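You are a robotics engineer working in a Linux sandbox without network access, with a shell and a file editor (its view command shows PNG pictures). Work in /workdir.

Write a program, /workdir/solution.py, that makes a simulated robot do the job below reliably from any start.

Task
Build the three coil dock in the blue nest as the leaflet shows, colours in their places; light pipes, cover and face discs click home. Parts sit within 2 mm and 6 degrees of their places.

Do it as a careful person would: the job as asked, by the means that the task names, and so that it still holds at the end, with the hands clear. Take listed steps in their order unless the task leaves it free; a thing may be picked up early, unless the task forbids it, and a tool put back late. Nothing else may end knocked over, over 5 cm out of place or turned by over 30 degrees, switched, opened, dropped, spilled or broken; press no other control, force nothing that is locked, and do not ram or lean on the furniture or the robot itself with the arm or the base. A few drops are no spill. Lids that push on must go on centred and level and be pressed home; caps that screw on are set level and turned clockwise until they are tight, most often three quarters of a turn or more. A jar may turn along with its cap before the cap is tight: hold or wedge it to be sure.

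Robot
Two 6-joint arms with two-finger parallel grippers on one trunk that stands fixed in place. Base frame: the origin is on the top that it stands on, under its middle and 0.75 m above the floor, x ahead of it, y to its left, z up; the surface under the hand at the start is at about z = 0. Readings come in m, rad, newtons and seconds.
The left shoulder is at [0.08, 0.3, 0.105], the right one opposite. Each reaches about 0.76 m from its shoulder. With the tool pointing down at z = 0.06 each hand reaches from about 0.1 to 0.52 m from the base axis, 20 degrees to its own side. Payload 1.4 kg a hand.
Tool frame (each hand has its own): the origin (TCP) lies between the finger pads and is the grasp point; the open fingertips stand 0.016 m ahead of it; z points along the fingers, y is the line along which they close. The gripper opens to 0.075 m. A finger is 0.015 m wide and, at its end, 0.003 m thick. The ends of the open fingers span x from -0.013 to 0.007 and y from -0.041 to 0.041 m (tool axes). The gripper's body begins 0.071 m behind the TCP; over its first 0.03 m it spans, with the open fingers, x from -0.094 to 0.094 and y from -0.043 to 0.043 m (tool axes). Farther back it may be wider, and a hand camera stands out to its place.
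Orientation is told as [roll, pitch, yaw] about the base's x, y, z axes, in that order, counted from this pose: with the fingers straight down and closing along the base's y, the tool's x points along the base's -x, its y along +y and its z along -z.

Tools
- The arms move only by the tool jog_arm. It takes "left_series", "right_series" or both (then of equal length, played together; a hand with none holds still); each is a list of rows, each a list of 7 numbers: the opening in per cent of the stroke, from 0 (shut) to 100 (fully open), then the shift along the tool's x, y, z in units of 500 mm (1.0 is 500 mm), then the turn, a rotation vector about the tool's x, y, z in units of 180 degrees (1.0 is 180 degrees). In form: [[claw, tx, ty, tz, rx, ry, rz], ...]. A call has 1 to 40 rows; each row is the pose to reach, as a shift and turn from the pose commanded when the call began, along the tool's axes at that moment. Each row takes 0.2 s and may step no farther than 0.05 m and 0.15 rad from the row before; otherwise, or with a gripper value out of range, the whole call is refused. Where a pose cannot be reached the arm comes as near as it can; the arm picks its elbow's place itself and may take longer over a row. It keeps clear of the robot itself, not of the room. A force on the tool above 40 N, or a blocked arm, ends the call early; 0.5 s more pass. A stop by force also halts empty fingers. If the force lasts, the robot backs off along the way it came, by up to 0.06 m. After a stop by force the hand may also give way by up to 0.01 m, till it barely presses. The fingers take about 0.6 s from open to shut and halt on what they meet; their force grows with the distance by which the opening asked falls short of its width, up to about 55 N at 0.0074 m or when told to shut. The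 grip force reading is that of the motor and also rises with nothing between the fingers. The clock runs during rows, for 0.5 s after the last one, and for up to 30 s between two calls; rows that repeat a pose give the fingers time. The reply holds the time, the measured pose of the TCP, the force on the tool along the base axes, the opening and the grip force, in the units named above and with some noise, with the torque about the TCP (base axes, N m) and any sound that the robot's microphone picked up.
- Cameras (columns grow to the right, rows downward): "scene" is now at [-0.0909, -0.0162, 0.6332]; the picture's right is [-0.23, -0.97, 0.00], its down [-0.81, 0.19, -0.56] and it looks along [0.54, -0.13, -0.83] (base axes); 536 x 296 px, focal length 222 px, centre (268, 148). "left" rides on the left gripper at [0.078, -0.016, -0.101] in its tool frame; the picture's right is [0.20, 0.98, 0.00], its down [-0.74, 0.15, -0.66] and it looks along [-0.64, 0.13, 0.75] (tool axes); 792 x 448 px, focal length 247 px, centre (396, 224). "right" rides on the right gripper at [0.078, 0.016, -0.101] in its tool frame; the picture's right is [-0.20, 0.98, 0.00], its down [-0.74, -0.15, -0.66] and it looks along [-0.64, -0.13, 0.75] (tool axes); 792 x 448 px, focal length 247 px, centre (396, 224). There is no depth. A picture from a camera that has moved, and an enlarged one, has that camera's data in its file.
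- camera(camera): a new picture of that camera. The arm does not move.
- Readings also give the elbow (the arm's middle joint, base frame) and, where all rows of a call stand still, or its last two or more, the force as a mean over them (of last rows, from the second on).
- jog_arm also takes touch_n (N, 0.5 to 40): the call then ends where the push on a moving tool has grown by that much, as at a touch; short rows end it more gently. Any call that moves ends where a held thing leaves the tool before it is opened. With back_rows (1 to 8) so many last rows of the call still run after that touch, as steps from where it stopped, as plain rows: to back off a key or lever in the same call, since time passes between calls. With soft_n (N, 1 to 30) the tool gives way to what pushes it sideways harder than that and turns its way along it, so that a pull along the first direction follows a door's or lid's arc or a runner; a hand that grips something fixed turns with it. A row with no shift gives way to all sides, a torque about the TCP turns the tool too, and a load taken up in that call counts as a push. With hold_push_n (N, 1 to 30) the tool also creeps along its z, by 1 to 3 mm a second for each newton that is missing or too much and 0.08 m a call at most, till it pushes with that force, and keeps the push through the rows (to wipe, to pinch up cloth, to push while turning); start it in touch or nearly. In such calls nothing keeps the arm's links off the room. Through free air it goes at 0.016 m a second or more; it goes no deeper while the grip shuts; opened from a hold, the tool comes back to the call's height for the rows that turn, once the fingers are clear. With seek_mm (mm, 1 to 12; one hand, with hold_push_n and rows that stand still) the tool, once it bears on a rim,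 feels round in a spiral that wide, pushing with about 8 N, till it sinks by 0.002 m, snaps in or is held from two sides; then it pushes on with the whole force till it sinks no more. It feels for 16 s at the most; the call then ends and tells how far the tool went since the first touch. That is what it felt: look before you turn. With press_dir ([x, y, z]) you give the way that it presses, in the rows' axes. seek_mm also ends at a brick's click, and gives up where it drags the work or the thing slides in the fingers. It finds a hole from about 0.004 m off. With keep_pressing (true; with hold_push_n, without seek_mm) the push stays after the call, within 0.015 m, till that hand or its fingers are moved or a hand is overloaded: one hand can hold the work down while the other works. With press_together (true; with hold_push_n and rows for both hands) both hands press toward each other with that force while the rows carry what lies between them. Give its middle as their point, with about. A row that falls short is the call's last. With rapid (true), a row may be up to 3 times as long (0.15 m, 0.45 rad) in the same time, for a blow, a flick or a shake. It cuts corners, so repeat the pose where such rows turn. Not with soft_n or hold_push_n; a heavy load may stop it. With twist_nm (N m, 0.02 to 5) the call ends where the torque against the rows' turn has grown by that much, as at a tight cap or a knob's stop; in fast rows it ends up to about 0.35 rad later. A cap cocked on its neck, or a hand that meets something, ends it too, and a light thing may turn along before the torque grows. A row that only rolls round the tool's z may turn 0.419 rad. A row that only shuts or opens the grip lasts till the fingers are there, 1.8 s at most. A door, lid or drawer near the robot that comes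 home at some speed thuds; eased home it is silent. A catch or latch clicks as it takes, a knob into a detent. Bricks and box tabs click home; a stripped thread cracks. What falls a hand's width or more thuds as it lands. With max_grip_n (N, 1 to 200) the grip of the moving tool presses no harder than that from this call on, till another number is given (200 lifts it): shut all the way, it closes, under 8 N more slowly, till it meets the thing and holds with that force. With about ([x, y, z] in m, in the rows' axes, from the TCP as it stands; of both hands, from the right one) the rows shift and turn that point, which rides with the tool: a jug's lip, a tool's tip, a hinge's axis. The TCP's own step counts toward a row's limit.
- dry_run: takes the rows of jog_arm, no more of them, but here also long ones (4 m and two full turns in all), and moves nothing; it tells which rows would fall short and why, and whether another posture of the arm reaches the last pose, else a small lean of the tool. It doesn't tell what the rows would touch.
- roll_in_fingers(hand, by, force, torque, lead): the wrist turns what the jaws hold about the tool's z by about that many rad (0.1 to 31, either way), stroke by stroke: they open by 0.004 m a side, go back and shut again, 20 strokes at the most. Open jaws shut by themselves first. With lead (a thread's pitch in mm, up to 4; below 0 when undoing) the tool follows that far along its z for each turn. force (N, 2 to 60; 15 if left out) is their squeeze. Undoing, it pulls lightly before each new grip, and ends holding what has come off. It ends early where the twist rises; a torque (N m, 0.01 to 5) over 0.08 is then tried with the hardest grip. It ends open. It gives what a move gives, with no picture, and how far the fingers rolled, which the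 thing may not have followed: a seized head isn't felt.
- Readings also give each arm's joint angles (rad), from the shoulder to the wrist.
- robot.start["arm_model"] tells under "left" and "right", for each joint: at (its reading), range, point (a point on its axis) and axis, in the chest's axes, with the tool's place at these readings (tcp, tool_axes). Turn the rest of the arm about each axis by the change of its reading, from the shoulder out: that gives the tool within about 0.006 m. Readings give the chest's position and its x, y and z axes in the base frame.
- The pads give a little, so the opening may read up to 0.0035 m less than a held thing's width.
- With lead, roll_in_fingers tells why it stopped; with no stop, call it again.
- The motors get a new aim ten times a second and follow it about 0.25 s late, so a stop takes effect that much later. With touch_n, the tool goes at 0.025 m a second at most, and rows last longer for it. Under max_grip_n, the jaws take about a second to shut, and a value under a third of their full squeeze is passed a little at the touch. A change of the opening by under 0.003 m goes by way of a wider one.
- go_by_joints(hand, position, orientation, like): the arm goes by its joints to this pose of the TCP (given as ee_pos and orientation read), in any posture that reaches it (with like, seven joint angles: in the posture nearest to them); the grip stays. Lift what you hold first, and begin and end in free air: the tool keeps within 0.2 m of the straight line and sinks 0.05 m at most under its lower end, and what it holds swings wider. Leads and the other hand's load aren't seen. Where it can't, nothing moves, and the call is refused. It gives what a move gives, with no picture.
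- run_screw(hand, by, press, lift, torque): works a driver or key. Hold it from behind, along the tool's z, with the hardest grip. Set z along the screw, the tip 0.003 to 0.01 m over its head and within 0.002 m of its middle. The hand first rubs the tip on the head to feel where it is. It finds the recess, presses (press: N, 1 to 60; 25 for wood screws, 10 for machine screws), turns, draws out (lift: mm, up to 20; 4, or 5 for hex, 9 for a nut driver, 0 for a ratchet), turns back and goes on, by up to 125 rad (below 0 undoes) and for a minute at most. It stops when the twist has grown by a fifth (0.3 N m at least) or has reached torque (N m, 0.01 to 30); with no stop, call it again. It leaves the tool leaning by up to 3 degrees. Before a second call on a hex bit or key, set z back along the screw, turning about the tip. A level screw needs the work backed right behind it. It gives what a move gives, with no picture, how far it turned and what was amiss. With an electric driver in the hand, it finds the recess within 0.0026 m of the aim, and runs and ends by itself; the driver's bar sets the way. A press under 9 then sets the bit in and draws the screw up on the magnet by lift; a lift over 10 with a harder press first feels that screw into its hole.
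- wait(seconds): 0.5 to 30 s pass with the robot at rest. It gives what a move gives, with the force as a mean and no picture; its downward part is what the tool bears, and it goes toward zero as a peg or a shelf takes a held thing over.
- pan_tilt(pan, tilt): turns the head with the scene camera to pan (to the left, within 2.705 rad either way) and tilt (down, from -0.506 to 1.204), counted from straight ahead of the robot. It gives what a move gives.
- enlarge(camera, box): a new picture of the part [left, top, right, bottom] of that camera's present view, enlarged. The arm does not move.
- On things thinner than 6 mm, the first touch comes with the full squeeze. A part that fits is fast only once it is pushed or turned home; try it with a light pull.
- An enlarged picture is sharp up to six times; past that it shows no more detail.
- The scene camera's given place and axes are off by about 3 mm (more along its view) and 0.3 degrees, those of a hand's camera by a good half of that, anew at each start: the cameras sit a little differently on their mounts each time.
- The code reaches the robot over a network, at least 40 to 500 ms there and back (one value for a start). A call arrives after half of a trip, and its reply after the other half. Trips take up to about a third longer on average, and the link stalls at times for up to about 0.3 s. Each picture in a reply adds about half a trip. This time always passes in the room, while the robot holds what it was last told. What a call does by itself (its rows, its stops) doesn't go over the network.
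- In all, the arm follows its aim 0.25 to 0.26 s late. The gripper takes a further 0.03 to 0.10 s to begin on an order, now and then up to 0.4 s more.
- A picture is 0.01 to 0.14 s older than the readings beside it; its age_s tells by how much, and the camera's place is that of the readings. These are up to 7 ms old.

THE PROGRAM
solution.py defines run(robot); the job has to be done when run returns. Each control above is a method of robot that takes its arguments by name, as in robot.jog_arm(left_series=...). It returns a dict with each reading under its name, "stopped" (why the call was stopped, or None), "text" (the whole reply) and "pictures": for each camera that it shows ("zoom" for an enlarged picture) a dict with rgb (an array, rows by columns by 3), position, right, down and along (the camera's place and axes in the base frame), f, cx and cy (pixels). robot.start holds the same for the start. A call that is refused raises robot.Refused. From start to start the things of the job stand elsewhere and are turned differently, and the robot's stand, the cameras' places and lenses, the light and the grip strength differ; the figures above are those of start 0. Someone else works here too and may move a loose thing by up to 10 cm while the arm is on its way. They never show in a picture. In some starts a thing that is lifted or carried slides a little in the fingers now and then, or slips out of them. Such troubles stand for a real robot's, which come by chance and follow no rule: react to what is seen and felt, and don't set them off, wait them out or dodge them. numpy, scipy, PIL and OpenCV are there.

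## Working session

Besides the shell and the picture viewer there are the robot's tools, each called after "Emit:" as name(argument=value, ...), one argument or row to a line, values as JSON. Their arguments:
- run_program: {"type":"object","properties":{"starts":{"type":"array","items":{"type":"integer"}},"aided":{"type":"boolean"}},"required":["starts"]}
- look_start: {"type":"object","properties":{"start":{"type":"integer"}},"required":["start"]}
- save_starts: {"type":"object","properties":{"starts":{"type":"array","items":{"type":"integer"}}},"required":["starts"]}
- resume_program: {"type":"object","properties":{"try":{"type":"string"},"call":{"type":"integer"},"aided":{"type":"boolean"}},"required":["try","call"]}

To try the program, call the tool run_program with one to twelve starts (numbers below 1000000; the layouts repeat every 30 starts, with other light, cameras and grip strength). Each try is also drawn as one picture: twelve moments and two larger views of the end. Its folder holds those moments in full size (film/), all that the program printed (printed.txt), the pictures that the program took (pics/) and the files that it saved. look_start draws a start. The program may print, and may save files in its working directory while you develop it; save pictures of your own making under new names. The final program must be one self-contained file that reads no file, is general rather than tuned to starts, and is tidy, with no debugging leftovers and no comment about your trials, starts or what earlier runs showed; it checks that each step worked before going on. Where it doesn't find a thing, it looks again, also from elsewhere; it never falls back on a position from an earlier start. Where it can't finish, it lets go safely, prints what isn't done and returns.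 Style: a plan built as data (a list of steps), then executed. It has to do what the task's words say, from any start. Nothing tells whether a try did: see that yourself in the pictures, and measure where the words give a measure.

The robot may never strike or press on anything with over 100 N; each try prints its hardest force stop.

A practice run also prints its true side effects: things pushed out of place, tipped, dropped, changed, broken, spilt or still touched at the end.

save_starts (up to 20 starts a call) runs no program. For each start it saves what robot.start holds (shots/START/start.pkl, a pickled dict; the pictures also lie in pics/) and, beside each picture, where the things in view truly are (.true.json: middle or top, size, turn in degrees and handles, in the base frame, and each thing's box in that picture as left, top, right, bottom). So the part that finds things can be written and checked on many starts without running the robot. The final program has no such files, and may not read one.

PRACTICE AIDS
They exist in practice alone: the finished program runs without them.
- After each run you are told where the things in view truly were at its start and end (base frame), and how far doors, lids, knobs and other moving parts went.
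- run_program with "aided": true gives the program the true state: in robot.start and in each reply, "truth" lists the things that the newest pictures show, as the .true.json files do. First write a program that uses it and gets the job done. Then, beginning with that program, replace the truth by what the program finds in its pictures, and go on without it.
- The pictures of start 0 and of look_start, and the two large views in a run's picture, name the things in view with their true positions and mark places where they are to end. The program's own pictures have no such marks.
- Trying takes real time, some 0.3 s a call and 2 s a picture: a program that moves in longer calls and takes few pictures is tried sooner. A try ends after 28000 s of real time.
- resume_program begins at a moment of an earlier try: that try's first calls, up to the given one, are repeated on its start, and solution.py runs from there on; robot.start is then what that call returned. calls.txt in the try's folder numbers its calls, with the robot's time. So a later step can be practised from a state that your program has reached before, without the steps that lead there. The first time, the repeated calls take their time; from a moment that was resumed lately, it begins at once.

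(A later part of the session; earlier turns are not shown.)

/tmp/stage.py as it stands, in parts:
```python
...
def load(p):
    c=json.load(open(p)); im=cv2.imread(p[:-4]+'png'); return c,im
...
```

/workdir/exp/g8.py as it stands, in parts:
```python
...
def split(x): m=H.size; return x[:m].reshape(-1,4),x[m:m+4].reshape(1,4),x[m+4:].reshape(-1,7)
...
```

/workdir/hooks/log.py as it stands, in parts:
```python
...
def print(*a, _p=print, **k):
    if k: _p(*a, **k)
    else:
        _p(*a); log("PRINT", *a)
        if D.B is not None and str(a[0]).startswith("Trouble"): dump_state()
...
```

View /workdir/runs/043_start302/pics/157_right.png

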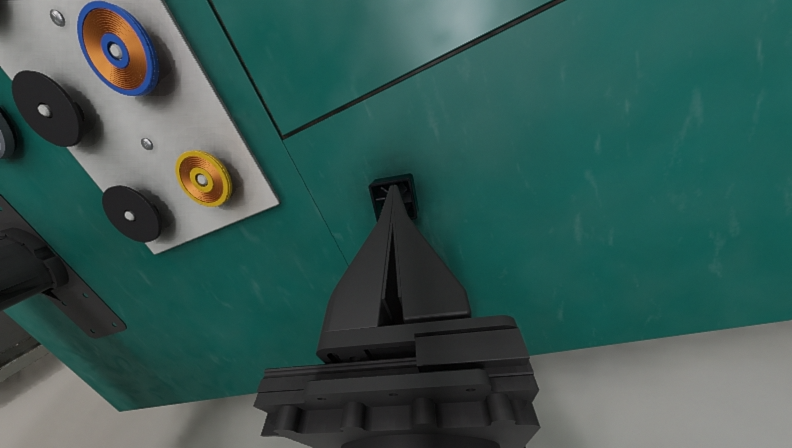

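```bash
cd /workdir && for n in 130 132 138 144 147 149 158 160 162 169 171 173 180 182 184; do f=runs/042_start302/pics/${n}_zoom.json; [ -f $f ] && echo $n $(python -c "import json;c=json.load(open('$f'));print(c['position'],c['along'],c['f'])"); done; ls runs/042_start302/pics | grep png | sed -n '/^17/,/^20/p' | tr '\n' ' '; sed -n '/^def hover_of/,/^$/p' solution.py; grep -n "def look_again" -A22 solution.py; grep -n "    def look(" -A45 solution.py; grep -n "^PUSHED\|^JOINT_ERROR\|^POSTURE_ERROR\|^SHOULDER_SAG" solution.py
```

```text
130 [0.5082, -0.3835, 0.1798] [0.1065, 0.3608, -0.9265] 1026.3
132 [0.5082, -0.3835, 0.1797] [0.1063, 0.3608, -0.9266] 541.3
138 [0.373, -0.3319, 0.2318] [0.81, -0.0898, -0.5795] 704.8
144 [0.4603, -0.3279, 0.1859] [-0.326, -0.333, -0.8847] 998.5
147 [0.4601, -0.3231, 0.1656] [-0.3006, -0.3226, -0.8976] 1451.5
149 [0.4521, -0.3245, 0.1575] [-0.2396, -0.3305, -0.9129] 1484.4
158 [0.4151, -0.3841, 0.181] [0.0829, 0.2847, -0.955] 1016.9
160 [0.4162, -0.3806, 0.1632] [0.0727, 0.2649, -0.9615] 1419.9
162 [0.4181, -0.3864, 0.1565] [0.0514, 0.2616, -0.9638] 1477.9
169 [0.3561, -0.3322, 0.1659] [0.5263, -0.2489, -0.813] 901.1
171 [0.3524, -0.3251, 0.1523] [0.5321, -0.2721, -0.8017] 1351.7
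173 [0.3509, -0.3285, 0.1402] [0.5349, -0.2579, -0.8046] 1473.3
171_zoom.png 173_zoom.png 181_zoom.png 183_zoom.png 186_zoom.png 190_zoom.png 192_zoom.png 202_zoom.png def hover_of(thing, grip):
    """How far above its grasp the hand first stops to look at a part."""
    return (thing.kind.size[2] - grip.tips + 22) * MM

1778:    def look_again(self, arm, thing, margin=15 * MM, doubt=PUSHED):
1779-        """Fits a loose part that may have been pushed. If it is not there, it counts as lost."""
1780-        fit = self.look(arm, thing, margin, doubt, least=0.7 - thing.kind.faint)
1781-        if not fit:
1782-            self.lose(thing)
1783-        return fit
1784-
1785-    def tell_ends(self, arm, thing):
1786-        """A long part looks much the same end for end, or one post along: takes what fits best."""
1787-        view, _, spread = self.expect(arm, thing)
1788-        fitter = self.fitter(arm, [arm.picture()], thing)
1789-        fits = [fitter.locate(view @ other, spread + PUSHED / 16) for other, _ in LOOKALIKES]
1790-        if best := np.argmax([fit.count * (fit.support - 0.6) - handicap
1791-                              for fit, (_, handicap) in zip(fits, LOOKALIKES)]):
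1792-            thing.pose = arm.camera @ fits[best].pose
1793-            self.belief.renew(thing, PUSHED / 9)
1794-
1795-    # ---- searching
1796-
1797-    def vacant(self, eye, kind, where):
1798-        """Whether a thing could lie there: nothing known is in its place or in front of it,
1799-        and no other of its kind, loose or fitted, is in line with it.
1800-        """
1770:    def look(self, arm, thing, margin, doubt=None, **demands):
1771-        """Fits a thing in a picture with so much room round it; failing that, in a wider one."""
1772-        for room in (margin, 2 * margin + 5 * MM):
1773-            picture = arm.picture(apply(thing.place, thing.shape.corners(room)))
1774-            if fit := self.sight(arm, [picture], thing, doubt, **demands):
1775-                return fit
1776-        return None
1777-
1778-    def look_again(self, arm, thing, margin=15 * MM, doubt=PUSHED):
1779-        """Fits a loose part that may have been pushed. If it is not there, it counts as lost."""
1780-        fit = self.look(arm, thing, margin, doubt, least=0.7 - thing.kind.faint)
1781-        if not fit:
1782-            self.lose(thing)
1783-        return fit
1784-
1785-    def tell_ends(self, arm, thing):
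1786-        """A long part looks much the same end for end, or one post along: takes what fits best."""
1787-        view, _, spread = self.expect(arm, thing)
1788-        fitter = self.fitter(arm, [arm.picture()], thing)
1789-        fits = [fitter.locate(view @ other, spread + PUSHED / 16) for other, _ in LOOKALIKES]
1790-        if best := np.argmax([fit.count * (fit.support - 0.6) - handicap
1791-                              for fit, (_, handicap) in zip(fits, LOOKALIKES)]):
1792-            thing.pose = arm.camera @ fits[best].pose
1793-            self.belief.renew(thing, PUSHED / 9)
1794-
1795-    # ---- searching
1796-
1797-    def vacant(self, eye, kind, where):
1798-        """Whether a thing could lie there: nothing known is in its place or in front of it,
1799-        and no other of its kind, loose or fitted, is in line with it.
1800-        """
1801-        height, camera = kind.size[2] * MM * UP, eye.camera[:3, 3]
1802-        top = where[:3, 3] + height
1803-        if STAND.distances(top[None])[0] < -2 * MM:
1804-            return False
1805-        for place in [t.place for t in self.all_of(kind)] + [self.seat_of(s) for s in self.fitted if s.kind is kind]:
1806-            ray = place[:3, 3] + height - camera
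1807-            if angle_between(top - camera, ray) * np.linalg.norm(ray) < 0.7 * max(kind.size[1:]) * MM:
1808-                return False
1809-        for thing in self.things:
1810-            spot, origin = apply(inverse(thing.place), [top, camera])
1811-            reach = np.maximum(np.array(thing.kind.size[:2]) + 4, 25) * MM
1812-            beneath = thing.kind is not LEAFLET and (np.abs(spot[:2]) < reach).all()
1813-            if thing.shape.hides(spot[None], origin, 3 * MM)[0] or beneath and thing.kind is not NEST:
1814-                return False
1815-        return True
--
2230:        def look():
2231-            self.see_held(arm, self.see_dock(arm))
2232-            return misfit(kind, seat(), thing.place)
2233-
2234-        if thing.place[2, 3] > seat()[2, 3] + clear + 8 * MM or not self.on_dock(thing.place):
2235-            if kind in (BOARD, COVER):
2236-                self.peep(arm, tool_at(clear + 14 * MM))
2237-            self.go(arm, tool_at(clear + 14 * MM))
2238-            look()
2239-        arm.line(tool_at(clear + 4 * MM), 4 * MM)
2240-        for turn_of in range(5):
2241-            if look()[0] < 0.6 * MM + 0.002 * kind.size[0] * MM and (turn_of or clear <= kind.entry * MM):
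2242-                break
2243-            arm.line(tool_at((kind.entry + 3) * MM), 4 * MM)
2244-        depth, clicks = max(drop, min(kind.entry - 5, 0.55 * kind.entry) * MM), self.link.clicks
2245-        arm.line(shifted(tool_at(depth), nudge), 2 * MM, free=False)
2246-        if depth > drop + 3 * MM and look()[1] > (depth + kind.entry * MM) / 2:
2247-            return False
2248-        for push in PUSHES if kind.spots else [0 if drop else 3]:
2249-            if self.link.clicks <= clicks:
2250-                arm.line(shifted(tool_at(drop), nudge), 3 * MM, free=False, push=push)
2251-        if self.link.clicks > clicks:
2252-            return True
2253-        aside, high = look()
2254-        return (aside < (2.5 if kind.spots or kind.long else 1.7) * MM
2255-                and high < drop + (4 if kind.spots or kind.entry > 8 else 2.2) * MM)
2256-
2257-    def peep(self, arm, tool):
2258-        """Stops beside the dock on the way in, while the part in the hand does not yet hide it."""
2259-        for side in sorted((-1, 1), key=lambda side: side * tool[:3, 1] @ self.dock.pose[:3, 1] * SIDE[arm.name]):
2260-            beside = shifted(tool, side * 0.06 * self.dock.pose[:3, 1])
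2261-            if self.room.reach(arm, beside) is not None:
2262-                self.go(arm, beside)
2263-                self.see_dock(arm)
2264-                return
2265-
2266-    def press(self, step, x):
2267-        """Presses lightly with the shut fingers on a spot of a part in the dock, until it clicks."""
2268-        kind, seat = step.kind, self.seat_of(step)
2269-        thing = next((thing for thing in self.all_of(kind) if self.on_dock(thing.pose)), Thing(kind, seat))
2270-        if touch := cheapest(self.room.touches(thing, seat, [(x * MM, 0)])):
2271-            arm, grasp = touch.arm, touch.grasp
2272-            self.find_bearings(arm)
2273-            arm.opening = 0
2274-            self.go(arm, above(seat, 15 * MM) @ grasp)
2275-            self.see_dock(arm)
1045:JOINT_ERROR = np.array([17.0, 17.0, 17.0, 28.0, 33.0, 35.0]) * 1e-3
1046:POSTURE_ERROR = np.array([3.0, 3.5, 3.0, 3.5, 3.5, 3.5]) * 1e-3
1047:SHOULDER_SAG, COLUMN_PLAY = 0.014, 0.002
1615:PUSHED = spread_of(1 * DEG, 6 * DEG, 8 * MM, 2 * MM)
```

```bash
cd /workdir && cat > /tmp/sl.py <<'E'
import glob,cv2,numpy as np
def row(s,lo,hi,n=12):
    ps=[p for p in sorted(glob.glob(f'runs/042_start{s}/pics/*.png')) if lo<=int(p.split('/')[-1][:3])<=hi][:n]
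    t=[]
    for p in ps:
        im=cv2.resize(cv2.imread(p),(210,119),interpolation=cv2.INTER_AREA); cv2.putText(im,f"{s} {p.split('/')[-1][:3]}",(3,14),0,.45,(0,255,255),1); t.append(im)
    t+=[0*t[0]]*(n-len(t)); return np.vstack([np.hstack(t[:6]),np.hstack(t[6:])])
cv2.imwrite('/tmp/sl.png',np.vstack([row(320,292,330),row(324,608,650)]))
E
python /tmp/sl.py; mv final_042.py /tmp/; cmp solution.py runs/042_start300/solution.py && echo "solution.py is the tested file"
```

```text
solution.py is the tested file
```

View /tmp/sl.png

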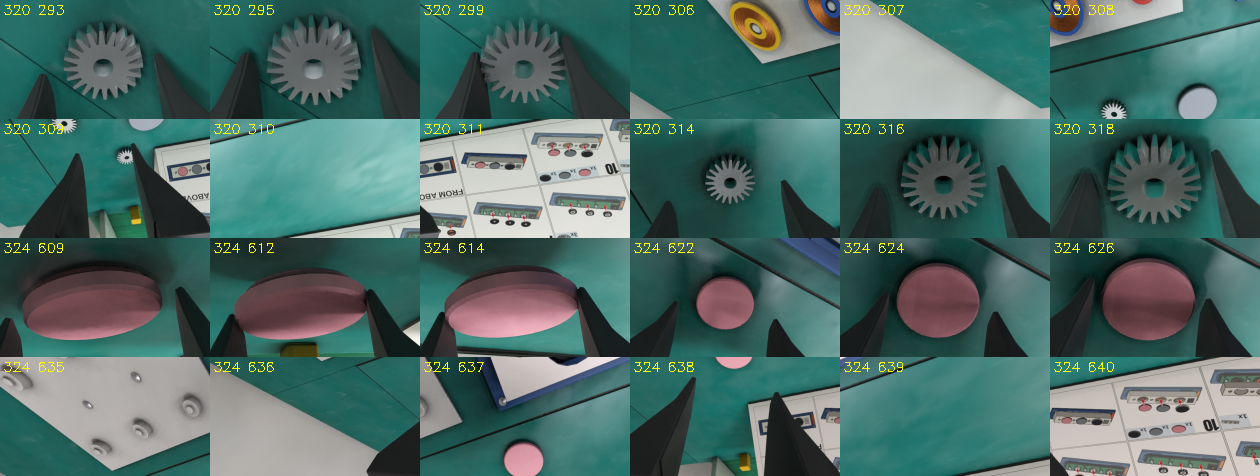

